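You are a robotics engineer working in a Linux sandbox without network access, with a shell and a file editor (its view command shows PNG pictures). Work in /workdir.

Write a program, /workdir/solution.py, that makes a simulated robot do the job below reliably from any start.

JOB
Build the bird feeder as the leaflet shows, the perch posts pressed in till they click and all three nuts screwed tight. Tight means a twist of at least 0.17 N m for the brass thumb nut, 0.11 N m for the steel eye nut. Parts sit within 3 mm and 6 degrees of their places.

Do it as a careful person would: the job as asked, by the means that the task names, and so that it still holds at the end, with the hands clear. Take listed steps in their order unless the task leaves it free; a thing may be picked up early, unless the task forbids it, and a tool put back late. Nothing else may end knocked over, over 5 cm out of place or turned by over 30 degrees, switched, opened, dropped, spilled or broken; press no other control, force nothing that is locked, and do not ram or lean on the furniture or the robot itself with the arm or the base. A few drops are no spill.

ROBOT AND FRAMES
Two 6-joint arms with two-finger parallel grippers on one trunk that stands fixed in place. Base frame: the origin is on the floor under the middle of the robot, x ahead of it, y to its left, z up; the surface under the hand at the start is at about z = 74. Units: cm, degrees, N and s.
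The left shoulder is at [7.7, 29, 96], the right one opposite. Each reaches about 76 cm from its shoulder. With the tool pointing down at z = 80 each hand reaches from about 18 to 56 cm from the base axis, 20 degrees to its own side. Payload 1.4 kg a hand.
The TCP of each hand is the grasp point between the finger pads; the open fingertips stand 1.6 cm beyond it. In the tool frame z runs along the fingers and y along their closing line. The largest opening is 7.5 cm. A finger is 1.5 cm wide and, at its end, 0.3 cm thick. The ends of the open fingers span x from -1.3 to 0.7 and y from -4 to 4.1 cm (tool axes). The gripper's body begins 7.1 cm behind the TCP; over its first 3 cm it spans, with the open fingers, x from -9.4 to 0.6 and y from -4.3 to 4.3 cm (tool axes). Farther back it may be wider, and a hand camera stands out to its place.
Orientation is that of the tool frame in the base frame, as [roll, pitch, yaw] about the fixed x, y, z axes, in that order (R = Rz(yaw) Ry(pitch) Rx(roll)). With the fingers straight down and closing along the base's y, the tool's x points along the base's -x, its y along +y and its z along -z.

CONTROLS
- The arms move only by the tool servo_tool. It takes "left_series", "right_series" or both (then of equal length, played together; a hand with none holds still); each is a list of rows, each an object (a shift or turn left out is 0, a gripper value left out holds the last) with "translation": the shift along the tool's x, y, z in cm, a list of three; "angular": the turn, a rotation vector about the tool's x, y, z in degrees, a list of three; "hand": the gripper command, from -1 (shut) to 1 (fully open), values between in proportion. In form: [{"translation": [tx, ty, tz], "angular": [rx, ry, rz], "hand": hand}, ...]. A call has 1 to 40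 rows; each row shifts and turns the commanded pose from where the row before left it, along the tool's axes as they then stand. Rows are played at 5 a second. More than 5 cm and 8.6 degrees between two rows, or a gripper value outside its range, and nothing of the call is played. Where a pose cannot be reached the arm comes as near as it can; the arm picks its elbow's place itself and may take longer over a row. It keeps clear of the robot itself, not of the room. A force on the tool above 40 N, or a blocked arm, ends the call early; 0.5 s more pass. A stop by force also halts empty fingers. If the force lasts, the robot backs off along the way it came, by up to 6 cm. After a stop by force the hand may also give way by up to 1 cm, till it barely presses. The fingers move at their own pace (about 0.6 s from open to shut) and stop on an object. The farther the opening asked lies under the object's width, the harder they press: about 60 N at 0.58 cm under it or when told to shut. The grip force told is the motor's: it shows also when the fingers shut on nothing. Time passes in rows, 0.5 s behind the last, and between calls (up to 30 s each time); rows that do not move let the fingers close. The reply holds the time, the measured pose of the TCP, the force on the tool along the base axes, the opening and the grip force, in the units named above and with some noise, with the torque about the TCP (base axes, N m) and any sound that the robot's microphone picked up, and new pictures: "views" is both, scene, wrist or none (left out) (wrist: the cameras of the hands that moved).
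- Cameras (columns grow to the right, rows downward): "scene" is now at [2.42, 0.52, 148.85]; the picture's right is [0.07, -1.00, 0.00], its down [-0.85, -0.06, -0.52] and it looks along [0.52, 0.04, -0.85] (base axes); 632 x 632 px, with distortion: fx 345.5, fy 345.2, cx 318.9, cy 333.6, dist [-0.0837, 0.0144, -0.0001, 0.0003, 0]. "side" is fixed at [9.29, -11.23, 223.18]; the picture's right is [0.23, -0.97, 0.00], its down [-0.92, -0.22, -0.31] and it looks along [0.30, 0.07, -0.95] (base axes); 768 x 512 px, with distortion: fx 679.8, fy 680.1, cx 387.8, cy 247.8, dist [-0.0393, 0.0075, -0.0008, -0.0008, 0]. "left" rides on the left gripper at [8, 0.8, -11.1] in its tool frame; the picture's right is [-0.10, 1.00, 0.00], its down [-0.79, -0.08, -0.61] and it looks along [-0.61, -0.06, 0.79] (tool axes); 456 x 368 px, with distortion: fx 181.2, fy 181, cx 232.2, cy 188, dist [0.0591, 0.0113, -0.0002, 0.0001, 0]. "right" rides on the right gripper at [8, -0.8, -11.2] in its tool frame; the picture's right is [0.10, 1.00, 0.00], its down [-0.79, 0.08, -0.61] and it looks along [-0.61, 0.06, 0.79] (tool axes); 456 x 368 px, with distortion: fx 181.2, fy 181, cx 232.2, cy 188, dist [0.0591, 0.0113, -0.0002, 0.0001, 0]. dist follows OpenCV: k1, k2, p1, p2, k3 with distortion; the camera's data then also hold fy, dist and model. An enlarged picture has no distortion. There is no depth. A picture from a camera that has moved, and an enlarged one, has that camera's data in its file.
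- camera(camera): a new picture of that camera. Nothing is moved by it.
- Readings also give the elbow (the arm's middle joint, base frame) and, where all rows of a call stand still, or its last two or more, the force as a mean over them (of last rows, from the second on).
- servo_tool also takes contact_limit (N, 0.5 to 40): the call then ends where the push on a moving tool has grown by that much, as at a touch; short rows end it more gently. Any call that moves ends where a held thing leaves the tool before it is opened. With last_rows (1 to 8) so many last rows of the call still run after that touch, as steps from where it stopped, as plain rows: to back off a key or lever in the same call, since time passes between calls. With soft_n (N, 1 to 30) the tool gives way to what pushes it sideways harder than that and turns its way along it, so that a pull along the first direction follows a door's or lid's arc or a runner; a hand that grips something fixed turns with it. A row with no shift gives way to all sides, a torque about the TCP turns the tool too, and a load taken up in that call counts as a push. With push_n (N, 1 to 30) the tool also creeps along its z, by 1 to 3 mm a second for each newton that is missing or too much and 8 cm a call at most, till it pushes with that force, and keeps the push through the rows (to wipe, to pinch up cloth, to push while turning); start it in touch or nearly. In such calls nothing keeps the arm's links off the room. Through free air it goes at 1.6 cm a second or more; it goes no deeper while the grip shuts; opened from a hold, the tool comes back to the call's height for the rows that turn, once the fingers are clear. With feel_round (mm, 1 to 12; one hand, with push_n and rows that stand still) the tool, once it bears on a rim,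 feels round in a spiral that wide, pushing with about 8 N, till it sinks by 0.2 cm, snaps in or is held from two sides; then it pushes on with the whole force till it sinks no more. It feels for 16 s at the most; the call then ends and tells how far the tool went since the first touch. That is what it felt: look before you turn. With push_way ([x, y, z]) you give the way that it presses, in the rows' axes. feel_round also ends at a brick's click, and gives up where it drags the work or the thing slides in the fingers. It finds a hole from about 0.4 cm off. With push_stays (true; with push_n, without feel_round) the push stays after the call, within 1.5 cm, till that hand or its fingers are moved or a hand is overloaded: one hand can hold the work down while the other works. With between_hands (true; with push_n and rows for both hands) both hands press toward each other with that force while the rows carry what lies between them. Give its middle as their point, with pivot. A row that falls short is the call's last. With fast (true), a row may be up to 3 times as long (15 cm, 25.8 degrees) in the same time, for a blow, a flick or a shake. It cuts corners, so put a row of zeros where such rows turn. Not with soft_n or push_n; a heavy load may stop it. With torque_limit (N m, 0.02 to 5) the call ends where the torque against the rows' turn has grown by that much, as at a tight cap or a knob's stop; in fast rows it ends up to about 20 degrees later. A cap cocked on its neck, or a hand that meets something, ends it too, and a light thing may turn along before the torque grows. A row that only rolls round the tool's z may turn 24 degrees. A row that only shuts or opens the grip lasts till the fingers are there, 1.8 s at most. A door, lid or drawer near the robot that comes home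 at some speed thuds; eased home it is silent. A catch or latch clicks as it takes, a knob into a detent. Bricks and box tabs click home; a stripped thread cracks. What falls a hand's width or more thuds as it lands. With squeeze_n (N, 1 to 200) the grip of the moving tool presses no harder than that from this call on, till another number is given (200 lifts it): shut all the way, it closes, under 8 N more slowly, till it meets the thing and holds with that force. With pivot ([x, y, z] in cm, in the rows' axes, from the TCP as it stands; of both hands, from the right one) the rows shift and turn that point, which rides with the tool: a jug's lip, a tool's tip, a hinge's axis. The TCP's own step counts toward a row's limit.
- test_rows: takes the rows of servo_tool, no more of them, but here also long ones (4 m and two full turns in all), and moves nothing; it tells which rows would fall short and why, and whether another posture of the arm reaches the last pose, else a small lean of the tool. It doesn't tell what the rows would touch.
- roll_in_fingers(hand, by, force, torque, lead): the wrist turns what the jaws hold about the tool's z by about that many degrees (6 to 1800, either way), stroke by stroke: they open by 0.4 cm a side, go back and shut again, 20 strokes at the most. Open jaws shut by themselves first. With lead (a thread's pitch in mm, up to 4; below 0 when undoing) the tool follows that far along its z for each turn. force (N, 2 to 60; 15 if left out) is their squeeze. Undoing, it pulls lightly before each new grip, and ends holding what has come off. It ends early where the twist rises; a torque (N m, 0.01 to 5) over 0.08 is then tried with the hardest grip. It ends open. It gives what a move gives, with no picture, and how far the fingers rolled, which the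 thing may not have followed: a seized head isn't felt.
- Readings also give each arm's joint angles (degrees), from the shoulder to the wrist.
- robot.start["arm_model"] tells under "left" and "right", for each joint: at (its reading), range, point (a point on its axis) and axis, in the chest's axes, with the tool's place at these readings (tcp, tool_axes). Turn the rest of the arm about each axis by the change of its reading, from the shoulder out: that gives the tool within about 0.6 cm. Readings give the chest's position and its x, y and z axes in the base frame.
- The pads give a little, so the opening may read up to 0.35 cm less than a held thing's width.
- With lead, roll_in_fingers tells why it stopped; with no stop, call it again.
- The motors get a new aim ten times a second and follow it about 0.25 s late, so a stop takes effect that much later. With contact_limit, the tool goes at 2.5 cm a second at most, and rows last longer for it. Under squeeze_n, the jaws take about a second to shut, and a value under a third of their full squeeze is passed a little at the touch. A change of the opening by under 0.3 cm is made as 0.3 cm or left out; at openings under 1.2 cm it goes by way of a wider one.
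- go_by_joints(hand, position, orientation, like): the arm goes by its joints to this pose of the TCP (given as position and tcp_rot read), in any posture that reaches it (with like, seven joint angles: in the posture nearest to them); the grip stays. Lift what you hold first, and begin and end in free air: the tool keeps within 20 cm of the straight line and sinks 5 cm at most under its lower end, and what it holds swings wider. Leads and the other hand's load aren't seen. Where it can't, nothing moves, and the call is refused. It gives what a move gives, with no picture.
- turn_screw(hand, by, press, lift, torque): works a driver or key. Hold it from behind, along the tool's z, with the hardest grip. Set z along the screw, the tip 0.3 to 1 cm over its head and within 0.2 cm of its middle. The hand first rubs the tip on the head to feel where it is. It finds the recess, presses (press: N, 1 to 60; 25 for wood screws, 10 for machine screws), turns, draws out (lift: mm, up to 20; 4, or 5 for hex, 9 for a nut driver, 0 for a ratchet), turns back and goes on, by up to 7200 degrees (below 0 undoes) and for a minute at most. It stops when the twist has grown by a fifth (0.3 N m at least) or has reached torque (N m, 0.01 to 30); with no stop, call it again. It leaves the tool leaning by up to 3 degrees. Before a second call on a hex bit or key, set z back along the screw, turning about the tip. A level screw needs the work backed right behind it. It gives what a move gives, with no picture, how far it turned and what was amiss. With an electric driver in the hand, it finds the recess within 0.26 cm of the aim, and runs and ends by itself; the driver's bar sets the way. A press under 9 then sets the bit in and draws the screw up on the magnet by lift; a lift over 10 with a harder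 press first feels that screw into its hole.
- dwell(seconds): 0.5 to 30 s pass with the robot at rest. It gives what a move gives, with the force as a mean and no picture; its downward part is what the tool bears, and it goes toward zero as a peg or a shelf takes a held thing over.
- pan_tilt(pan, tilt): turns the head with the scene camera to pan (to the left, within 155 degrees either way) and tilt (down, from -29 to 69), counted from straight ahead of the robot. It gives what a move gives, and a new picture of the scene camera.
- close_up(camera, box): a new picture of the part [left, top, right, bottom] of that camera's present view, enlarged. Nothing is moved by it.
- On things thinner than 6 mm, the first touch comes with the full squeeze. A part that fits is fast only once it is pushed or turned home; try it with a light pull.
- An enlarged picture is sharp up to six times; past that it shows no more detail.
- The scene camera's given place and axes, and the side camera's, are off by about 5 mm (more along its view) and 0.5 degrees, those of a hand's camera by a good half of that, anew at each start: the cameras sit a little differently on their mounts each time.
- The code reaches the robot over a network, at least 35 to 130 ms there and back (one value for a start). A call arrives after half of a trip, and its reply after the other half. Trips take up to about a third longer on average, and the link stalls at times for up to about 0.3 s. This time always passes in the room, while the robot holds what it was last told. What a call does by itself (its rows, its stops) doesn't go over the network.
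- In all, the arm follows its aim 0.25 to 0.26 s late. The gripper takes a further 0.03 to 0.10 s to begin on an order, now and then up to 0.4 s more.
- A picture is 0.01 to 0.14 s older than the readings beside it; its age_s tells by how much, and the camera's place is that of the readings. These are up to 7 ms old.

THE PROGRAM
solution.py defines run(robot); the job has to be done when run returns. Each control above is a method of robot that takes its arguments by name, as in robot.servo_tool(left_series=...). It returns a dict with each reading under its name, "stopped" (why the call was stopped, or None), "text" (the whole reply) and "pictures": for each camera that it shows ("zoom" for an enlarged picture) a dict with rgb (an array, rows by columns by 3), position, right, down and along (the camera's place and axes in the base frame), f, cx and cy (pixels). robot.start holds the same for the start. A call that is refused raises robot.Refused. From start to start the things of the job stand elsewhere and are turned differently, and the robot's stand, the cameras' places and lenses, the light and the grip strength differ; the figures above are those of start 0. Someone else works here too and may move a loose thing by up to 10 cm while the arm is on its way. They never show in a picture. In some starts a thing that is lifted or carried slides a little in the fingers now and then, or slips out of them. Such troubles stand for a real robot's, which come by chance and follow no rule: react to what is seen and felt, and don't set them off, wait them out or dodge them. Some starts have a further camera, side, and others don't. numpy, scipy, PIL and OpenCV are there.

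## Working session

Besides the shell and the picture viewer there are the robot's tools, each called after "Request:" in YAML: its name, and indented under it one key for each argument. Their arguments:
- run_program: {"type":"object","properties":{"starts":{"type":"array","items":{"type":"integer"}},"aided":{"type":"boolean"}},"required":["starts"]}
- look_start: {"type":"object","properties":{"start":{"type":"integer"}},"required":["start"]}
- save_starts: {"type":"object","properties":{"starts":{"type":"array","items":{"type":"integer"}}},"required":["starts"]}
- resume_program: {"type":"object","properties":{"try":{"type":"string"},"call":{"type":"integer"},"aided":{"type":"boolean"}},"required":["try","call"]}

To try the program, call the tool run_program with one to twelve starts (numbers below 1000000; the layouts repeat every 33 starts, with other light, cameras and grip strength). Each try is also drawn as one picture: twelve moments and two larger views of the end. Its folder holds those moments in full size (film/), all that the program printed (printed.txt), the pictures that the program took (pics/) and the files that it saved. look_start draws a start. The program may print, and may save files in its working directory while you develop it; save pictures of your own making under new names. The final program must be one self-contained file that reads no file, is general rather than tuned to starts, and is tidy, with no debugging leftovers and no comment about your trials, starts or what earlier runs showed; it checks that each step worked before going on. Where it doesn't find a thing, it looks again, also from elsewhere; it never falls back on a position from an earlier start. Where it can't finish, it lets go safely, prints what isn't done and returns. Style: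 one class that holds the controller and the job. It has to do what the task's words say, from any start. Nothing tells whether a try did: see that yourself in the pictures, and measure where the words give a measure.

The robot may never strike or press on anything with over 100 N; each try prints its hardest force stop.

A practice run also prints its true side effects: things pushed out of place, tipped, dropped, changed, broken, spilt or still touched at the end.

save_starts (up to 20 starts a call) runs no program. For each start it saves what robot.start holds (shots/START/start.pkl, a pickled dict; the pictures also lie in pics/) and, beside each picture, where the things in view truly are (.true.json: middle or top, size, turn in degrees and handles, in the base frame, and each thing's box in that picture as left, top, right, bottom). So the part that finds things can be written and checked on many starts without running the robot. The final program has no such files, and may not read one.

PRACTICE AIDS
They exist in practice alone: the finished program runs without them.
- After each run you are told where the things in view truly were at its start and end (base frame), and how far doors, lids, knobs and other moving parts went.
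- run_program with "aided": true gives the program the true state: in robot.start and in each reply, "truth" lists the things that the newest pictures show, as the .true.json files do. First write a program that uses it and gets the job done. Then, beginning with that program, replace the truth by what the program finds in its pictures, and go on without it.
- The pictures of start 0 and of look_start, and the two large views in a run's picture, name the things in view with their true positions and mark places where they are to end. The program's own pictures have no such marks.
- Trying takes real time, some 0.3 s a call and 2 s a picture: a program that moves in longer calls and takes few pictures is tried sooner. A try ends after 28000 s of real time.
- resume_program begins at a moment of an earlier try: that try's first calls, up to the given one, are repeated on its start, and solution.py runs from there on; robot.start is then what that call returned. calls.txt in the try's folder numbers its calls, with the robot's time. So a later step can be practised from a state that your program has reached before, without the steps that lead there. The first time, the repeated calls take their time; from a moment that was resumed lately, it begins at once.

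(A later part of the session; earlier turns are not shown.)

```bash
cd /workdir && cat src/45_choose.py src/50_move.py
```

```text
    # ------------------------------------------------------------ choosing hand, grip and place

    def reach_cost(self, hand, T, lifts):
        """How awkward many tool poses are, with the same ones raised; infinite out of reach."""
        room = np.min([joint_room(self.angles_for(hand, shift(0, 0, z) @ T)) for z in lifts], 0)
        return np.where(room > 3, np.maximum(14 - room, 0) ** 2 / 60 + 1.6 * (1 + T[..., 2, 2]), np.inf)

    def crowding_cost(self, hand, T, widths, obstacles, lifts):
        """How tight it is at many tool poses and above them; infinite where the arm has no room."""
        cost = np.zeros(len(T))
        for z in lifts:
            i = np.flatnonzero(cost < np.inf)
            if len(i):
                fingers, body = self.clearances(hand, shift(0, 0, z) @ T[i], widths[i], obstacles)
                tight = np.maximum(1.6 - body, 0) ** 2 + 4 * np.maximum(0.13 - fingers, 0)
                cost[i] = np.where((fingers > 0.04) & (body > 0.35), np.maximum(cost[i], tight), np.inf)
        return cost

    def stances(self, hand, T, widths, obstacles, lifts, extra=0.0):
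        """Tool poses to choose from, a row for each grasp.  Their crowding is worked out only when needed."""
        return dict(hand=hand, poses=T, widths=np.broadcast_to(widths, T.shape[:2]), obstacles=obstacles, lifts=lifts,
                    cost=self.reach_cost(hand, T, (0, lifts[-1])) + extra, checked=np.zeros(T.shape[:2], bool))

    def cheapest(self, costs, stages, limit=np.inf):
        """The least cost, under a limit, of a grasp with one of its stances at each stage; gives it with
        the grasp's row and the stances' columns, or None."""
        while len(costs):
            total = costs + sum(stage['cost'].min(1) for stage in stages)
            best = np.argsort(total)[:min(60, np.count_nonzero(total < limit))]
            if not len(best):
                break
            columns = [stage['cost'][best].argmin(1) for stage in stages]
            for stage, column in zip(stages, columns):
                fresh = ~stage['checked'][best, column]
                if fresh[0]:
                    i = best[fresh], column[fresh]
                    stage['cost'][i] += self.crowding_cost(stage['hand'], stage['poses'][i], stage['widths'][i],
                                                           stage['obstacles'], stage['lifts'])
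                    stage['checked'][i] = True
                    break
            else:
                return total[best[0]], best[0], [column[0] for column in columns]
        return None

    def free_places(self, name):
        """The places on the floor that a part of this kind may still go to."""
        taken = [self.seat[n] for n in self.seat if kind(n) == kind(name)]
        return [T for T in PLACES[kind(name)].poses if all(apart(T, other)[0] > 1 for other in taken)]

    def fitting_goal(self, name):
        """The poses in which a part may be put into the feeder."""
        _, keep_above, rises, _ = PLACES[kind(name)]
        tips = [shift(0, 0, 0.17) @ turn(0, a) for a in (5, -5)] if name == 'wedge' else [np.eye(4)]
        turns = alike('thumb' if kind(name) in NUTS else name)
        poses = np.concatenate([self.pose('floor') @ T @ tip @ turns for T in self.free_places(name) for tip in tips])
        return dict(fits=True, poses=poses, plane=(UP, keep_above), extra=0.0,
                    lifts=(0, 1.5, max(4, rises[0] / 2), max(4, rises[0] + 1.5)))

    def leaving(self, name, hand, G, widths, goal):
        """The stances in which a hand may let go of a part at a goal."""
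        T = goal['poses'][None] @ G[:, None]
        extra = goal['extra'] + (6 if goal['fits'] else 1) * np.maximum(T[..., 2, :3] @ SIGHT + 0.68, 0)
        if goal['fits'] and kind(name) in NUTS:    # the first stroke has to be made with the same grip
            stroke = 15 * run_lengths((joint_room(self.angles_for(hand, T)) > 4).reshape(len(G), -1, 24)).reshape(extra.shape)
            lean = np.arccos(np.clip(-T[..., 2, 2], -1, 1)) / DEG
            extra += np.where((stroke > 120) & (lean < 27), 0.01 * np.maximum(210 - stroke, 0) + 0.04 * lean, np.inf)
        return self.stances(hand, T, np.maximum(widths + 0.45, 1.25)[:, None], self.obstacles([name]), goal['lifts'], extra)

    def best_move(self, name, source, goal, slant=False, limit=np.inf):
        """The best way to take a part from a pose to a goal, or None.  The goal keeps what holds for all
        sources of one attitude."""
        attitude = tuple(np.round(source[2, :3], 1))
        if attitude not in goal:
            G, widths, costs = grasps(name, [ground_under(source), goal['plane']])
            costs = costs + 0.5 * self.setbacks * self.rng.random(len(G))
            goal[attitude] = G, widths, costs, [self.leaving(name, hand, G, widths, goal) for hand in SIDE if len(G)]
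        G, widths, costs, ends = goal[attitude]
        best = None
        for end in ends:
            usable = np.flatnonzero(costs + end['cost'].min(1) < limit)
            if not len(usable):
                continue
            T, openings, extra = self.approaches(name, source, G[usable], widths[usable], slant)
            start = self.stances(end['hand'], T, openings, end['obstacles'] + self.solids_at(name, source), (0, 1.5, 4), extra)
            some = dict(end, **{key: end[key][usable] for key in ('poses', 'widths', 'cost', 'checked')})
            found = self.cheapest(costs[usable], [start, some], limit)
            end['cost'][usable], end['checked'][usable] = some['cost'], some['checked']
            if found:
                limit, g, (s, t) = found
                best = dict(name=name, hand=end['hand'], cost=limit, grasp=G[usable[g]], width=widths[usable[g]], goal=goal,
                            reach=inv(source) @ T[g, s], opening=openings[g, s], target=goal['poses'][t])
        return best

    def best_hold(self, name, choices, obstacles, slant=False, way=None):
        """The best of some grasps (poses, widths, costs) to take hold of a thing where it is, and perhaps
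        to drag it some way; or None."""
        G, widths, costs = choices
        source, best = self.pose(name), None
        T, openings, extra = self.approaches(name, source, G, widths, slant)
        costs, each = (costs[:, None] + extra).ravel() + 0.5 * self.setbacks * self.rng.random(extra.size), T.shape[1]
        T, openings = T.reshape(-1, 1, 4, 4), openings.reshape(-1, 1)
        for hand in SIDE if len(G) else ():
            stages = [self.stances(hand, T, openings, obstacles, (0, 1.5, 4))]
            if way is not None:
                stages.append(self.stances(hand, shift(*way) @ T, openings, self.obstacles(self.group(name)), (0, 4)))
            found = self.cheapest(costs, stages, best['cost'] if best else np.inf)
            if found:
                cost, k, _ = found
                best = dict(name=name, hand=hand, cost=cost, grasp=G[k // each], width=widths[k // each],
                            reach=inv(source) @ T[k, 0], opening=openings[k, 0])
        return best

    def group(self, name):
        """A thing with all that it stands in and all that stands in that."""
        root = self.parent[name] or name
        return [n for n in self.things if root in (n, self.parent[n])]

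    def approaches(self, name, source, G, widths, slant):
        """Tool poses that lead to some grasps of a thing, square to them or, with `slant`, also askew."""
        skews, tips = [0], [0]
        if slant and (self.parent[name] or name in STANDS.values() or name == 'floor'):
            tips = [0, 3, -3, 6, -6]
        elif slant:
            skews, tips = [0] if kind(name) in ('cup', 'thumb') else [0, 15, -15, 30, -30, 45, -45], [0, 8, -8, 15, -15, 24, -24]
        top = apply(source, self.shape(name)['corners'])[:, 2].max()
        return slanted(source @ G, widths, top - 0.5 * (kind(name) in ('post', 'eye')) - 0.2, skews, tips)

    def footprint(self, name, T):
        return cv2.convexHull(apply(T, self.shape(name)['corners'])[:, :2].astype(np.float32))

    def room_map(self, skip, lanes=(), blind=True):
        """For each square centimetre (x, y + 100), how far it lies from things, lanes, the head's
        blind spots and the table's rim."""
        free = np.zeros((120, 200), np.uint8)
        cv2.fillConvexPoly(free, np.round(self.table[..., ::-1] + [100, 0]).astype(np.int32), 1)
        free = cv2.dilate(free, np.ones((3, 3), np.uint8))
        points, unseen = self.table_points()
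        x, y = points[unseen & blind, :2].astype(int).T
        free[x, y + 100] = 0
        for outline in [self.footprint(n, self.pose(n)) for n in self.things if n not in skip] + list(lanes):
            cv2.fillConvexPoly(free, np.round(outline[..., ::-1] + [100, 0]).astype(np.int32), 0)
        return cv2.distanceTransform(free, cv2.DIST_L2, 5) - 0.5

    def room_at(self, room, name, T):
        x, y = np.round(apply(T, self.shape(name)['edges'][::3, :3])[:, :2] + [0, 100]).astype(int).T
        return room[np.clip(x, 0, 119), np.clip(y, 0, 199)].min()

    def free_spots(self, room, name, count):
        """Well spread places on the table with room round them, those within easy reach first."""
        grid = np.array(list(itertools.product(range(25, 70), range(-48, 49))))
        spare = room[grid[:, 0], grid[:, 1] + 100] - min(self.shape(name)['size'][:2]) / 2
        far = np.hypot(grid[:, 0] - 6, np.abs(grid[:, 1]) - 30)
        spots = []
        for k in np.argsort(0.05 * np.linalg.norm(grid - [30, 0], axis=1) + 0.3 * np.maximum(far - 46, 0) - np.minimum(spare, 4)):
            if spare[k] > 1 and len(spots) < count and all(np.linalg.norm(grid[k] - p) > 7 for p in spots):
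                spots.append(grid[k])
        return spots

    def table_goal(self, name, rest, onward, lanes=()):
        """Free poses on the table for a part; with `onward`, each with the cost of taking it on into the feeder."""
        room, fitting, poses, extra = self.room_map([name], lanes), onward and self.fitting_goal(name), [], []
        standing = tilt(rest) < 5
        for (x, y), yaw in itertools.product(self.free_spots(room, name, 14), range(0, self.shape(name)['headings'] if standing else 360, 20)):
            T = shift(x, y, TABLE) @ turn(2, yaw) @ rest
            spare = self.room_at(room, name, T)
            if spare > 1:
                move = onward and self.best_move(name, T, fitting, limit=min(extra, default=5) + 3)
                poses += list(T @ alike(name)) if standing else [T]
                far = np.hypot(x - 6, abs(y) - 30)
                cost = move['cost'] if move else 9 + 0.3 * max(far - 42, 0) + 0.3 * max(3 - spare, 0)
                extra += [cost] * (len(poses) - len(extra))
        return self.resting_goal(poses or [shift(999, 0, TABLE) @ rest], extra or [0])

    def resting_goal(self, poses, extra):
        return dict(fits=False, poses=np.array(poses), extra=np.array(extra), lifts=(0, 1.5, 4), plane=ground_under(poses[0]))

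    def move_to(self, name, goal, limit=np.inf):
        """The best way to take a part from where it is to a goal, askew only if that helps much."""
        move = self.best_move(name, self.pose(name), goal, False, limit)
        if not move or (goal['fits'] and move['cost'] > 4):
            move = self.best_move(name, self.pose(name), goal, True, move['cost'] if move else limit) or move
        return move

    def plan(self, name):
        """The best next move for a part: into the feeder, or to a place from where that can be done."""
        move = self.move_to(name, self.fitting_goal(name), 9)
        if (not move or move['cost'] > 5) and kind(name) != 'pane' and self.can_take(name):
            for rest in rests(name)[1::-1] if name == 'eye' else rests(name)[:1]:
                move = self.move_to(name, self.table_goal(name, rest, True), move['cost'] - 1.5 if move else np.inf) or move
        return move

    def can_take(self, name, skip=(), more=()):
        """The best hold on a part where it lies, with some things left out and some obstacles added."""
        choices = grasps(name, [ground_under(self.pose(name))])
        return self.best_hold(name, choices, self.obstacles(skip) + list(more), True)

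    # ------------------------------------------------------------ travelling

    def go(self, hand, goal, opening=None):
        """Takes an arm through free air to some joint readings."""
        self.anchor(hand)
        name = self.held(hand)
        load = None if name is None else apply(self.value[name], self.shape(name)['edges'][::3, :3])
        skip = [n for n in self.things if name and name in (n, self.parent[n])]
        obstacles, width = self.obstacles(skip, OTHER[hand]), max(self.width[hand], opening or 0)
        for margin in (2.8, 2.2, 1.6, 1.2, 0.8):
            passing = self.route(hand, self.angles[hand], goal, width, obstacles, load, margin)
            if passing is not None:
                return self.insist(self.play({hand: self.joint_way(hand, passing)}, opening))
        raise Trouble(f'the {hand} arm finds no free way')

    def anchor(self, hand):
        """Rows count from the commanded pose, which a stop shifts unseen; a move by joints sets it anew."""
        if hand in self.adrift:
            self.adrift.discard(hand)
            T = self.reading[hand]
            with contextlib.suppress(Trouble):
                self.call('go_by_joints', hand=hand, position=T[:3, 3].tolist(), like=self.reply[hand + '_joint angles'],
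                          orientation=Rotation.from_matrix(T[:3, :3]).as_euler('xyz', degrees=True).tolist())
                self.command[hand] = T

    def insist(self, trouble):
        if trouble:
            raise Trouble(trouble)

    def travel(self, hand, T, opening=None):
        goal = self.angles_for(hand, T)
        if joint_room(goal) < 0:
            raise Trouble(f'the {hand} arm cannot reach a pose')
        self.go(hand, goal, opening)

    def park(self, hand):
        if np.abs(self.angles[hand] - PARK).max() > 3:
            self.go(hand, PARK)

    def hover(self, hand, T, heights, opening=None):
        """Travels to the first of some heights above a pose that is within reach."""
        height = next((z for z in heights if joint_room(self.angles_for(hand, shift(0, 0, z) @ T)) > 2), heights[-1])
        self.travel(hand, shift(0, 0, height) @ T, opening)

    def grip(self, hand, opening, force=None):
        """Opens or shuts the fingers with the arm at rest."""
        self.play({hand: [self.command[hand]]}, opening, **({} if force is None else dict(squeeze_n=force)))

    def nudge(self, hand, T, length=2.0, gain=1.0):
        """Moves the tool toward the true pose T by adding a share of what is missing to the present command."""
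        aim = self.command[hand] @ step(gain * delta(self.reading[hand], self.commanded(hand, T)))
        return self.play({hand: straight(self.command[hand], aim, length, 5)})

    def slide(self, hand, way, length):
        """Shifts the tool by a vector of the room, in rows of some length."""
        return self.nudge(hand, shift(*way) @ self.pose(hand), length)

    def lift(self, hand, height=4.0):
        """Raises the tool by some height, or as much of it as the arm can."""
        heights = [z for z in np.linspace(height, 0.5, 12) if joint_room(self.angles_for(hand, shift(0, 0, z) @ self.pose(hand))) > -3]
        if heights:
            self.insist(self.slide(hand, heights[0] * UP, 1.0))

    def home_in(self, hand, goal, tolerance, tries=4):
        """Nudges the tool to the true pose goal() until it is near enough."""
        for _ in range(tries):
            far, turned = apart(self.pose(hand), goal())
            if far + 0.05 * turned < tolerance:
                break
            self.insist(self.nudge(hand, goal(), gain=0.7))

    # ------------------------------------------------------------ handling parts

    def make_sure(self, hand, name, planned):
        """Checks that a thing that a hand is about to take is still near the pose that was planned with."""
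        seen = [self.inspect(hand, name)]
        if not seen[0]:
            seen.append(self.inspect('scene', name))
        if False in seen and True not in seen:
            if name not in self.seat and name not in HOLLOW:
                self.forget(name)
            raise Trouble(f'{name} is not where it was')
        middle = self.shape(name)['middle']
        if np.linalg.norm(apply(self.pose(name), middle) - apply(planned, middle)) > 1.5:
            raise Trouble(f'{name} has been moved')

    def close_on(self, move):
        """Brings the open fingers round a thing, by sight, and shuts them."""
        hand, name, width, planned = move['hand'], move['name'], move['width'], self.pose(move['name'])

        def tool(height=0.0):
            return shift(0, 0, height) @ self.pose(name) @ move['reach']

        self.park(OTHER[hand])
        wider = np.minimum(move['opening'] + np.array([1.2, 0.5, 0]) * (name not in HOLLOW), 7.5)
        fingers, body = self.clearances(hand, np.array([tool()] * 3), wider, self.obstacles())
        self.hover(hand, tool(), (6, 5, 4), wider[np.argmax((fingers > fingers[2] - 0.02) & (body > min(body[2], 1.5) - 0.02))])
        self.look_around(hand)
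        self.make_sure(hand, name, planned)
        self.insist(self.glide(hand, tool(1.8)))
        self.make_sure(hand, name, planned)
        self.home_in(hand, lambda: tool(1.8), 0.22, 2)
        free = self.reply[hand + '_force'][2]
        self.insist(self.slide(hand, tool(0.08)[:3, 3] - self.pose(hand)[:3, 3], 0.3))
        self.inspect(hand, name)
        for _ in range(2):
            if self.reply[hand + '_force'][2] > free + 5:
                self.insist(self.slide(hand, 0.25 * UP, 0.3))
                break
            self.home_in(hand, tool, 0.18, 1)
        self.note('before closing', np.round(delta(self.pose(hand), tool()), 2), self.reply[hand + '_force'])
        for left in (2, 1, 0):
            self.grip(hand, 0, SQUEEZE.get(kind(name), 45))
            self.note('closed', self.width[hand], width)
            if self.width[hand] < width + 0.1 or not left:
                break
            self.grip(hand, self.width[hand] + 0.6)
        if self.width[hand] < 0.55 * width - 0.1:
            raise Trouble(f'the fingers missed {name}')
        self.pinch[hand] = self.width[hand]

    def pick(self, move):
        hand, name = move['hand'], move['name']
        self.close_on(move)
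        self.take_hold(hand, name, move['grasp'], apart(move['grasp'], move['reach'])[1], -0.45 < self.width[hand] - move['width'] < 0.1)
        self.lift_out(hand)
        if self.inspect(hand, name) is False and not self.inspect('scene', name):
            raise Trouble(f'{name} sits badly in the fingers')
        self.note('in hand', np.round(delta(move['grasp'], inv(self.value[name])) * [1, 1, 1, 57, 57, 57], 2))

    def lift_out(self, hand):
        """Raises a hand, so far that what it holds comes clear of any rod or groove."""
        name, height = self.held(hand), 4.0
        for place in PLACES[kind(name)].poses if name and kind(name) in PLACES else ():
            off = (inv(self.pose('floor')) @ self.pose(name) - place)[:3, 3]
            if np.hypot(*off[:2]) < 2:
                height = max(height, PLACES[kind(name)].rises[0] + 1.5 - off[2])
        self.lift(hand, height)

    def take_hold(self, hand, name, grasp, slant, square):
        """Tells the filter that the fingers have shut on a thing, which centres and mostly squares it."""
        self.attach(name, hand)
        A, pitch = adjoint(grasp), (1 if kind(name) == 'thumb' else 5) + slant
        self.loosen(name, A @ spread((0.05 + slant / 60, 0.5, 0.04 + slant / 100), (5 + slant, pitch / 6, 8 + slant)) @ A.T)
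        across = [1, 3, 5]

        def linearise():
            held = self.value[name] @ grasp
            return (adjoint(inv(grasp)) @ self.rates(name, hand))[across], delta(held, np.eye(4))[across]

        self.update(*linearise(), (spread(0.03, 0.6) if square else spread(0.2, 20))[across][:, across], 3, linearise)

    def let_go(self, hand, parent):
        name = self.held(hand)
        self.grip(hand, max(self.width[hand] + 0.5, 1.25))
        self.attach(name, parent)
        self.loosen(name, spread((0.1, 0.1, 0.2), 1.5))

    def destination(self, hand, goal):
        """The best of a goal's poses for a part as it now sits in the fingers, or None."""
        name = self.held(hand)
        raised = dict(goal, poses=shift(0, 0, 0.35) @ goal['poses'])
        found = self.cheapest(np.zeros(1), [self.leaving(name, hand, inv(self.value[name])[None], np.array([self.width[hand]]), raised)])
        return found and goal['poses'][found[2][0]]

    def lay(self, name, rest, near):
        """Tells the filter that a thing lies on the table as in the pose `rest`, close to another pose."""
        middle, R = self.shape(name)['middle'], near[:3, :3] @ rest[:3, :3].T
        T = turn(2, heading((R[0, 0] + R[1, 1], R[1, 0] - R[0, 1]))) @ rest
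        T[:2, 3] += (apply(near, middle) - apply(T, middle))[:2]
        self.enter(name, T, level_spread(T, middle, 0.4, 6))

    def put_down(self, hand, T):
        name = self.held(hand)

        def tool(height=0.0):
            return shift(0, 0, height) @ T @ inv(self.value[name])

        self.hover(hand, tool(), (4, 3, 2))
        self.look_around(hand)
        self.inspect(hand, name)
        self.insist(self.glide(hand, tool(0.5)))
        self.home_in(hand, lambda: tool(0.5), 0.25, 2)
        self.insist(self.slide(hand, (tool(-0.12)[2, 3] - self.pose(hand)[2, 3]) * UP, 0.15))
        self.note('put', np.round(delta(self.pose(name), T), 2), self.reply[hand + '_force'])
        self.let_go(hand, None)
        self.grip(hand, min(self.width[hand] + 0.7, 7.5))
        self.lay(name, T, self.pose(name))
        self.lift(hand)
        self.make_sure(hand, name, self.pose(name))

    def carry_out(self, move):
        self.pick(move)
        target = self.destination(move['hand'], move['goal'])
        if target is None:
            raise Trouble(f'{move["name"]} sits badly in the fingers')
        (self.fit_in if move['goal']['fits'] else self.put_down)(move['hand'], target)
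```

```bash
cd /workdir && cat src/55_fit_in.py; cat tmp/dry.py; cat dev/rig.py tools/mk.py
```

```text
    # ------------------------------------------------------------ fitting parts in

    def mates(self, name, place):
        """For each foot of a part at its place, the fitted part that it meets there."""
        others = [n for n in self.seat if kind(n) == MATES.get(kind(name))]
        return [min(others, key=lambda n: np.linalg.norm(self.seat[n][:2, 3] - foot[:2]))
                for foot in apply(place, PLACES[kind(name)].feet) if others]

    def followed(self, name, place):
        """A place on the floor, shifted and turned as the parts that it meets sit within their play."""
        mouths = apply(place, PLACES[kind(name)].feet + PLACES[kind(name)].rises[0] * UP)
        off = np.array([apply(self.value[n] @ inv(self.seat[n]), p) - p for n, p in zip(self.mates(name, place), mouths)])
        if not len(off):
            return place
        arm = mouths - mouths.mean(0)
        yaw = np.cross(arm, off)[:, 2].sum() / ((arm ** 2).sum() + 1)
        return shift(*np.clip(off.mean(0), -0.25, 0.25)) @ place @ turn(2, yaw / DEG)

    def over(self, name, place, height=0.0):
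        """The tool pose that holds a part some way above a place on the floor."""
        return self.pose('floor') @ shift(0, 0, height) @ self.followed(name, place) @ inv(self.value[name])

    def offsets(self, name, place):
        """How far the feet of a part are from where they belong: sideways, and each one's height."""
        feet = PLACES[kind(name)].feet
        off = apply(inv(self.pose('floor')) @ self.pose(name), feet) - apply(self.followed(name, place), feet)
        self.note('offsets', off.ravel())
        return np.linalg.norm(off[:, :2], axis=1).max(), off[:, 2]

    def sight(self, camera, name, place):
        """Takes close looks at a part over its place, and at what it meets there."""
        T, feet = self.pose(name), PLACES[kind(name)].feet
        others = ['floor'] + sorted(set(self.mates(name, place))) + ['bar'] * (kind(name) == 'thumb')
        seen = [self.inspect(camera, name, others, 2.5)]
        for foot in apply(T, feet) if camera in SIDE and np.ptp(feet[:, 0]) > 13 else []:
            ray = apply(inv(self.pose(self.eye(camera))), foot)
            if np.abs(ray[:2]).max() < 0.9 * ray[2]:
                picture = self.zoom(camera, [foot], 3.0)
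                seen.append([self.refit(picture, n) for n in others + [name]][-1])
        return any(seen) or seen[0]

    def watch(self, hand, name, place):
        """Follows the floor and a part at its place; a long part is also looked at from the head."""
        self.follow('floor')
        long = np.ptp(PLACES[kind(name)].feet[:, 0]) > 13
        seen = [self.sight(camera, name, place) for camera in ['scene'] * int(long) + [hand]]
        return any(seen) or seen[-1]

    def bring_over(self, hand, place, clear):
        """Carries a part to `clear` above the height at which it first meets its place."""
        name = self.held(hand)
        rise = PLACES[kind(name)].rises[0]
        self.park(OTHER[hand])
        self.follow('floor')
        self.hover(hand, self.over(name, place), rise + np.array([4, 2.5, 1.5]))
        self.follow('floor')
        self.look_around(hand)
        self.inspect(hand, name, sorted(set(self.mates(name, place))), 4)
        self.insist(self.glide(hand, self.over(name, place, rise + clear + 0.2), 1.5))
        self.sight('scene', name, place)
        self.sight(hand, name, place)

    def lead_in(self, hand, place, rise, clear, on_rod):
        """Lowers a part into the mouth of a hole or groove, or onto a rod, `rise` above its place.  While
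        it bears on the rim, it is lifted and tried again, each time a little farther aside; a part that
        already rides on a rod is turned about it instead."""
        name = self.held(hand)
        depth, reach = min(rise - 0.15, 0.6), max(np.abs(PLACES[kind(name)].feet).max(), 4)
        inward = -0.12 * np.sign(place[1, 3]) * (kind(name) == 'pane')    # the groove's inner lip slopes into it
        for attempt in range(14):
            x, y, yaw = self.rng.normal(0, 0.013 * attempt * (attempt > 1), 3)
            if on_rod:
                T = self.pose(name)
                yaw = heading((inv(T) @ self.pose('floor') @ place)[:2, 0]) + 15 * yaw
                self.insist(self.glide(hand, shift(0, 0, rise + clear - self.offsets(name, place)[1].mean()) @ T @ turn(2, yaw) @ inv(self.value[name])))
            else:
                aim = shift(x, y + inward, 0) @ place @ turn(2, yaw / reach / DEG)
                self.home_in(hand, lambda: self.over(name, aim, rise + clear), 0.09)
            self.note('aimed', attempt)
            self.insist(self.slide(hand, -(self.offsets(name, place)[1].mean() - rise + depth) * UP, 0.2))
            if on_rod and attempt:
                axis = self.command[hand] @ self.value[name]
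                self.insist(self.play({hand: [axis @ turn(2, a) @ inv(self.value[name]) for a in (1, 2, 3, 1.5, 0, -1, -2, -3, -1.5, 0)]}))
            self.note('pushed', self.reply[hand + '_force'])
            self.watch(hand, name, place)
            aside, heights = self.offsets(name, place)
            if heights.mean() < rise - depth / 2 and heights.max() < rise - depth / 3 and aside < 0.4:
                return
            self.insist(self.slide(hand, (depth + clear) * UP, 0.45))
        raise Trouble(f'{name} does not go in')

    def lower(self, hand, place, height):
        """Takes a part that has been led in straight down to some height above its place."""
        name = self.held(hand)
        left = self.offsets(name, place)[1].mean() - height
        for most in [1.5] + [4] * 9:
            if left < 0.25:
                return
            self.insist(self.slide(hand, -min(left, most) * self.pose('floor')[:3, 2], 0.7))
            self.note('lowered', self.reply[hand + '_force'])
            if left > 1 or self.offsets(name, place)[1].mean() - height > 0.25:
                self.follow('floor')
                self.inspect('scene' if kind(name) == 'pane' else hand, name, ['floor'], 2.5)
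            aside, heights = self.offsets(name, place)
            before, left = left, heights.mean() - height
            if left > 0.25 and (left > before - 0.15 or np.ptp(heights) > 1 or aside > 0.6):
                break
        raise Trouble(f'{name} jams')

    def fit_in(self, hand, target):
        """Puts the part that a hand holds into the feeder, at a pose in the room, and checks its seat."""
        name, clicks = self.held(hand), self.clicks
        place, rises = inv(self.pose('floor')) @ target, PLACES[kind(name)].rises
        seat = self.nearest_alike(name, min(self.free_places(name), key=lambda T: apart(T, place)[0]), place)
        if kind(name) in NUTS:
            return self.start_nut(hand, seat)
        clear = 0.65 if kind(name) == 'pane' else 0.3
        self.bring_over(hand, place, clear)
        for rise, below in zip(rises, rises[1:] + [-0.3]):
            self.lead_in(hand, place, rise, clear, rise < rises[0])
            self.lower(hand, place, below + 0.4)
        self.let_go(hand, 'floor')
        self.lift(hand)
        self.check_seat(hand, name, seat)
        self.seated(name, seat, spread((0.06, 0.06, 0.04), 0.3))
        if kind(name) == 'post' and self.clicks > clicks:
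            self.fast.add(name)

    def check_seat(self, hand, name, seat):
        """Makes sure that a part that was let go has sunk into its place."""
        seen = [self.watch(hand, name, seat)]
        for again in (True, False):
            aside, heights = self.offsets(name, seat)
            there = aside < 0.45 and heights.max() < 0.45 and tilt(inv(seat) @ self.value[name]) < 9
            self.note('left at', seen, there)
            if there and (True in seen or not (again or False in seen)):
                return
            if again:
                self.park(hand)
                self.loosen(name, spread((0.1, 0.1, 0.2), 1.5))
                seen.append(self.sight('scene', name, seat))
        if True not in seen:
            self.forget(name)
        raise Trouble(f'{name} does not sit in its place')

    # ------------------------------------------------------------ posts and nuts

    def press_post(self, name):
        """Takes a post from above and presses it down till it clicks."""
        G = (shift(0, 0, 3.1) @ turn(2, np.arange(0, 360, 15))[:, None] @ turn(1, 180 + np.arange(-30, 31, 5))).reshape(-1, 4, 4)
        move = self.best_hold(name, (G, np.full(len(G), 1.59), 3 * (1 + G[:, 2, 2])), self.obstacles([name]))
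        if not move:
            raise Trouble(f'{name} is out of reach')
        hand, clicks = move['hand'], self.clicks
        self.close_on(move)
        start = self.command[hand]
        for _ in range(16):
            stopped = self.slide(hand, -0.35 * UP, 0.18)
            self.note('press', self.reading[hand][:3, 3], self.reply[hand + '_force'], self.clicks - clicks)
            if self.clicks > clicks or stopped or self.reply[hand + '_force'][2] > 34:
                break
        self.play({hand: straight(self.command[hand], start, 0.7)})
        self.grip(hand, 3.0)
        self.lift(hand)
        if self.clicks > clicks:
            self.fast.add(name)
        elif self.setbacks < 2:
            raise Trouble(f'{name} does not click')

    def stroke(self, hand, name, place, G):
        """The widest stroke that a hand can make about a nut's place at the grasp G: gives the place turned
        to the middle of the stroke, and half its span."""
        tools = self.pose('floor') @ shift(0, 0, 0.3) @ place @ turn(2, np.arange(0, 360, 5)) @ G
        fingers, body = self.clearances(hand, tools, WRENCH[kind(name)][0], self.obstacles([name]))
        runs = run_lengths((joint_room(self.angles_for(hand, tools)) > 4) & (fingers > 0.03) & (body > 0.5))
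        runs *= joint_room(self.angles_for(hand, shift(0, 0, 3.3) @ tools)) > 2    # it comes and leaves at the start
        half = 2.5 * (runs.max() - 1)
        return place @ turn(2, 5 * runs.argmax() - half), half

    def swing(self, hand, name, place, G, angle, heights, pace, **options):
        """Takes the tool round a nut's place to an angle, and from one height to another, in rows of `pace`
        degrees.  Gives whether a twist stopped it, and how far it turned clockwise."""
        axis = self.pose('floor') @ self.followed(name, place)

        def now():
            return heading((inv(axis) @ self.pose(hand) @ inv(G))[:2, 0])

        start = now()
        count = 2 + int(abs(angle - start) / pace)
        way = [self.commanded(hand, axis @ shift(0, 0, z) @ turn(2, a) @ G)
               for a, z in zip(np.linspace(start, angle, count)[1:], np.linspace(*heights, count)[1:])]
        stopped = self.play({hand: way}, fast=pace > 5, **options)
        self.note('swung', stopped, round(start), round(now()), self.reply[hand + '_force'], self.reply[hand + '_ft_torque'], self.width[hand])
        if stopped and 'torque' not in stopped:
            raise Trouble(stopped)
        return bool(stopped), start - now()

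    def start_nut(self, hand, seat):
        """Sets the nut that a hand holds on its thread and gives it a first stroke."""
        name = self.held(hand)
        rise = PLACES[kind(name)].rises[0]
        place, half = self.stroke(hand, name, seat, inv(self.value[name]))
        if half < 45:
            raise Trouble(f'there is no room to turn {name}')
        self.bring_over(hand, place @ turn(2, half), 0.2)
        for attempt in range(7):
            aim = shift(*self.rng.normal(0, 0.025 * attempt, 2)) @ place @ turn(2, half)
            self.home_in(hand, lambda: self.over(name, aim, rise + 0.2), 0.07)
            self.sight(hand, name, place)
            self.home_in(hand, lambda: self.over(name, aim, rise + 0.15), 0.08, 2)
            self.insist(self.slide(hand, (rise - 0.5 - self.offsets(name, place)[1][0]) * UP, 0.15))
            self.watch(hand, name, place)
            if self.offsets(name, place)[0] < 0.25:
                self.swing(hand, name, place, inv(self.value[name]), -half, (rise - 0.4, rise - 0.45), 8, torque_limit=0.15)
                self.watch(hand, name, place)
                aside, (height,) = self.offsets(name, place)
                if aside < 0.25 and height < rise - 0.1:
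                    break
                self.swing(hand, name, place, inv(self.value[name]), half, (height, rise + 0.2), 8)
            self.insist(self.slide(hand, (rise + 0.3 - self.offsets(name, place)[1][0]) * UP, 0.3))
        else:
            raise Trouble(f'{name} does not find its thread')
        G = inv(self.value[name])
        seat = shift(*seat[:3, 3]) @ turn(2, heading((inv(self.pose('floor')) @ self.pose(name))[:2, 0]))
        self.seat[name] = seat
        self.enter(name, shift(0, 0, height) @ self.followed(name, seat), spread((0.04, 0.04, 0.1), (0.4, 0.4, 4)), 'floor')
        self.grip(hand, WRENCH[kind(name)][0])
        self.swing(hand, name, place, G, half, (height, height + 0.5), 22)
        self.lift(hand)

    def tighten(self, name):
        """Turns a nut down its thread with quick strokes till it bears, and then slowly till it is tight."""
        opening, pinch, twist = WRENCH[kind(name)]
        leans = {lean: shift(0, 0, pinch) @ turn(1, 180 + lean) @ shift(0.1, 0, -1) for lean in (0, 10, -10, 20, -20)}
        hand, lean, place, half = max(((h, lean, *self.stroke(h, name, self.seat[name], G)) for h in SIDE for lean, G in leans.items()),
                                      key=lambda option: option[3] - 0.8 * abs(option[1]))
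        self.note('stroke', hand, lean, half)
        if half < 55:
            raise Trouble(f'there is no room to turn {name}')
        G, bears = leans[lean], name in self.fast

        def height():
            return self.offsets(name, place)[1][0]

        def start():
            """The fingers take the eye square: by the faces of its ring, or by its rim."""
            return half - (half - heading((inv(place) @ self.value[name])[:2, 0])) % 90 * (name == 'eye')

        def tool():
            return self.pose('floor') @ self.followed(name, place) @ shift(0, 0, height()) @ turn(2, half) @ G

        self.park(OTHER[hand])
        self.hover(hand, tool(), (5, 4, 3), opening)
        self.look_around(hand)
        self.watch(hand, name, place)
        self.insist(self.glide(hand, tool(), 1.0))
        self.swing(hand, name, place, G, start(), (height(), height()), 22)
        for _ in range(int(2400 / half)):
            if self.watch(hand, name, place) is False and not self.inspect('scene', name):
                raise Trouble(f'{name} is not on its thread')
            z, stops = height() - 0.12 * (height() > 0.55), 0
            self.grip(hand, 0, 50 if bears else 15)
            if bears:
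                turned, end = 0, max(start() - 60, -half)
                while bears and stops < 3:
                    bears, more = self.swing(hand, name, place, G, end, (z, z), 3, torque_limit=twist)
                    turned, stops = turned + more, stops + bears * (1 + (more < 2.5))
            else:
                bears, turned = self.swing(hand, name, place, G, -half, (z, z - PITCH * half / 180), 22, torque_limit=0.15)
            self.value[name] = self.value[name] @ shift(0, 0, -PITCH * turned / 360) @ turn(2, -turned)
            self.loosen(name, spread((0.02, 0.02, 0.05), (0.3, 0.3, 4)))
            self.grip(hand, opening)
            self.swing(hand, name, place, G, half if stops >= 3 else start(), (height(), height()), 22)
            if stops >= 3:
                self.fast.add(name)
                return self.lift(hand)
        raise Trouble(f'{name} does not get tight')
"""kinematic dry run: no pictures"""
import sys; args=sys.argv[1:]; sys.argv=sys.argv[:1]; __name__='x'
exec(open('/workdir/tmp/plan1.py').read())
from rig import say
import traceback
class KR:
    class Refused(Exception): pass
    def __init__(s,b): s.b=b; s.T={h:links(h,PARK)[-1] for h in SIDE}; s.w={h:7.5 for h in SIDE}; s.t=0; s.n=0; s.turned=0; s.pz=0
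    def rep(s,stopped=None,text=''):
        r=dict(stopped=stopped,text=text,t=s.t)
        for h in SIDE:
            r.update({h+'_position':s.T[h][:3,3].tolist(),h+'_tcp_rot':Rotation.from_matrix(s.T[h][:3,:3]).as_euler('xyz',degrees=True),h+'_width':s.w[h],h+'_force':[0,0,0],h+'_ft_torque':[0,0,0],h+'_finger_force':0,h+'_joint angles':[0]*7})
        return r
    def go_by_joints(s,**a): return s.rep()
    def servo_tool(s,**a):
        s.n+=1; text=''; st=None; caller=[f.name for f in traceback.extract_stack()]
        for h in SIDE:
            R=a.get(h+'_series',[]); s.t+=0.2*len(R)+0.6*bool(R)
            for r in R:
                k=3 if a.get('fast') else 1
                if np.linalg.norm(r['translation'])>5*k or np.linalg.norm(r['angular'])>8.6*k or not np.isfinite(r['translation']+r['angular']).all(): raise s.Refused('row %s in %s'%(r,caller[-6:]))
                if 'torque_limit' in a and 'tighten' in caller:
                    s.turned+=abs(r['angular'][2])
                    if s.turned>2000: st='the torque grew'; break
                s.T[h]=s.T[h]@step(np.r_[r['translation'],np.array(r['angular'])*DEG])
                if joint_room(joint_angles(h,s.T[h]))<-6: print('   BEYOND',caller[-6:],joint_angles(h,s.T[h]))
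                if 'hand' in r: s.w[h]=3.75*(r['hand']+1) if r['hand']>-1 else s.b.ew
        if 'press_post' in caller and 'close_on' not in caller: text='heard: snap'
        if 'start_nut' in caller: s.turned=0
        return s.rep(st,text)
class Sim(FeederBuilder):
    def out(s,*w): print('  %4.0fs sim %4.0f'%(time.time()-s.t0,s.robot.t),*w,flush=True)
    def note(s,*w):
        if w[0]=='setback': s.out('SETBACK',w[1],[(f.name) for f in traceback.extract_tb(w[1].__traceback__)[1:]] if isinstance(w[1],Trouble) else traceback.format_exc())
        if w[0]=='move' and V: s.out(str(say(w[1])).split(' to ')[0])
        if w[0] in('drag','stroke'): s.out(*w)
    def inspect(s,c,n,*a,**k): s.pics+=1; return True
    def sight(s,*a): s.pics+=1; return True
    def look_around(s,h): s.pics+=1
    def take_stock(s):
        for h in SIDE: s.park(h)
    def hunt(s,names):
        n=names[0]; t=time.time(); P,bl=s.table_points(); v=s.viewpoints(P); s.out('hunt',n,len(P),bl.sum(),len(v),max(x[2][bl].sum() for x in v),'%.1fs'%(time.time()-t)); s.things.append(n); s.seated(n,s.free_places(n)[0],spread(.1,1)); s.fast.add(n); raise StopIteration
    def install(s,sort):
        try: FeederBuilder.install(s,sort)
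        except StopIteration: pass
    def route(s,h,a,g,w,o,l,m):
        t=time.time(); r=FeederBuilder.route(s,h,a,g,w,o,l,m); t=time.time()-t
        if t>1.5: s.out('route %.1fs'%t,m,r is not None,h,np.round(a),np.round(g),s.held(h),[f.name for f in traceback.extract_stack()][-6:-2])
        return r
    def close_on(s,m): s.ew=m['width']-0.05; FeederBuilder.close_on(s,m)
V=args[0]=='v'
for st in map(int,args[V:]):
    b=load(st); b.__class__=Sim; b.t0=time.time(); b.seat={n:b.value[n] for n in b.things if kind(n)=='rod'}; b.robot=KR(b); b.pics=0
    b.call('go_by_joints'); b.command=dict(b.reading)
    b.table=cv2.convexHull(np.vstack([b.footprint(n,b.pose(n)) for n in b.things]+[np.float32([[[max(b.pose('leaflet')[0,3]-46,20),y]] for y in(-36,36)])]))
    print('START',st,np.round(b.pose('floor')[:2,3]))
    b.begin=lambda:None; b.learn_hands=lambda:None
    b.build(); b.out('calls',b.robot.n,'pics',b.pics)
"""dev wrapper: logging, pictures, snapshots for resume"""
from core import *
import core,sys,pickle,time,os,traceback,glob
from show import overlay
np.set_printoptions(suppress=True,linewidth=200,precision=2)
class Proxy:
    def __init__(s,robot,n=0): s.r=robot; s.n=n; s.start=robot.start; s.Refused=robot.Refused; s.t=robot.start['t']; s.log=open('moves.txt','w',buffering=1); s.w={}; s.w0=time.time()
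    def __getattr__(s,k):
        def f(**a):
            w=time.time(); out=getattr(s.r,k)(**a); w=time.time()-w; s.w[k]=s.w.get(k,0)+w; s.n+=1; s.t=out.get('t',s.t)
            if k not in('close_up','test_rows'):
                hs=[h for h in SIDE if h+'_series' in a or a.get('hand')==h]
                s.log.write('%d %.1f (%.1f) %s %s rows%s %s\n'%(s.n,s.t,w,k,{x:v for x,v in a.items() if 'series' not in x},[len(a.get(h+'_series',[])) for h in hs],' '.join('%s p%s F%s M%s w%s f%s'%(h[0],out[h+'_position'],out[h+'_force'],out[h+'_ft_torque'],out[h+'_width'],out[h+'_finger_force']) for h in hs))+''.join('    '+l+'\n' for l in said(out)))
            return out
        return f
def said(r): return [l for l in r['text'].split('\n') if l and not l.startswith(('left_','right_','chest','head','t:')) and 'joints allow' not in l and 'stops so far' not in l]
class Dev(FeederBuilder):
    k=0; keep=True
    def note(s,*w):
        if w[0]=='fit':
            _,n,p,f=w; s.k+=1
            print('   [%d] %s %s s%.2f n%d part%.2f moved%.2f odd%.0f'%(s.k,p['camera'],n,f['score'],f['count'],f['part'],f['moved'],f.get('odd',0)))
            if s.keep:
                im=p.get('im'); p['im']=overlay(p,s.shape(n),f['pose'],s.screens(p,n),1.5,(255,0,255) if f['score']>0.38 else (255,0,0),im); p.setdefault('k',s.k)
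                cv2.imwrite('f%04d.jpg'%p['k'],p['im'][...,::-1])
                if n in s.things and (s.parent[n] in SIDE or s.keep=='all'): pickle.dump(dict(pic={k:p[k] for k in('rgb','f','cx','cy','camera')},view=s.pose(s.eye(p['camera'])),poses={m:s.pose(m) for m in s.things+list(SIDE)},width=dict(s.width),name=n),open('f%04d.pkl'%p['k'],'wb'))
        elif w[0]=='snap': s.snap(w[1:])
        elif w[0]=='move': print('#%d %.0fs'%(s.robot.n,s.robot.t),say(w[1]))
        elif w[0]=='setback': print('#%d %.0fs SETBACK'%(s.robot.n,s.robot.t),w[1],[(f.name,f.lineno) for f in traceback.extract_tb(w[1].__traceback__)[1:]] if isinstance(w[1],Trouble) else traceback.format_exc())
        elif w[0]=='offsets':
            if str(w[1])!=getattr(s,'lastoff',''): print('      off',w[1])
            s.lastoff=str(w[1])
        elif w[0]=='hunted':
            M=w[1]; im=M['rgb'].copy(); view=inv(s.pose(s.eye(M['camera'])))
            for n in s.things: overlay(M,s.shape(n),view@s.pose(n),s.screens(M,n),1,im=im)
            cv2.imwrite('hunt%d.jpg'%s.robot.n,im[...,::-1]); print('hunted; missing',[n for n in THINGS if n not in s.things])
        elif w[0]=='survey':
            M=w[1]; im=M['rgb'].copy(); view=inv(s.pose('scene'))
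            for n in s.things: overlay(M,s.shape(n),view@s.pose(n),s.screens(M,n),1,im=im)
            cv2.imwrite('survey%d.jpg'%s.robot.n,cv2.resize(im[im.shape[0]//4:im.shape[0]*4//5],None,fx=.6,fy=.6,interpolation=cv2.INTER_AREA)[...,::-1]); print('missing',[n for n in THINGS if n not in s.things])
        else: print('#%d %.0fs'%(s.robot.n,s.robot.t),*[said({'text':x}) if isinstance(x,str) and '\n' in x else x for x in w])
    def snap(s,tag=''):
        d={k:v for k,v in s.__dict__.items() if k!='robot'}
        d['lens']={c:{k:v for k,v in p.items() if k in('rgb','f','cx','cy','dist')} for c,p in s.lens.items()}; d['reply']={k:v for k,v in s.reply.items() if k!='pictures'}
        pickle.dump(d,open('snap%04d.pkl'%s.robot.n,'wb')); print('SNAP',s.robot.n,tag,'t=%.0f wall %.0f cpu %.0f'%(s.robot.t,time.time()-s.robot.w0,time.process_time()),{k:int(v) for k,v in s.robot.w.items()})
def boot(robot,snap=None):
    sys.stdout=open('out.txt','w',buffering=1)
    if snap is None: return Dev(Proxy(robot))
    b=Dev.__new__(Dev); b.__dict__.update(pickle.load(open(snap,'rb'))); b.robot=Proxy(robot,int(snap[-8:-4])); b.__dict__.setdefault('adrift',set()); return b
def say(m): return None if m is None else 'MOVE %s %s %s cost %.1f w%.1f tilt %.0f slant %.0f to %s grasp at %s'%(m['name'],m['hand'],'fit' if m['goal']['fits'] else 'table',m['cost'],m['width'],180-tilt(m['target']@m['grasp']),apart(m['grasp'],m['reach'])[1],m['target'][:3,3],m['grasp'][:3,3])
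#!/usr/bin/env python3
"""mk.py RUN CALL 'body' -> writes a dev solution.py"""
import sys,subprocess,textwrap
snap='' if sys.argv[1]=='-' else ",'/workdir/runs/%s/snap%04d.pkl'"%(sys.argv[1],int(sys.argv[2]))
open('/workdir/solution.py','w').write('''import sys; sys.path.insert(0,'/workdir/dev')
from rig import *
def run(robot):
    b=boot(robot%s)
    def do(*names):
        for n in names:
            while n not in b.seat:
                m=b.plan(n); print(say(m)); b.carry_out(m); b.snap(n)
    try:
%s
    except Exception: print(traceback.format_exc())
'''%(snap,textwrap.indent(sys.argv[3],' '*8)))
subprocess.run(['python3','/workdir/tools/build.py'],cwd='/workdir')
```

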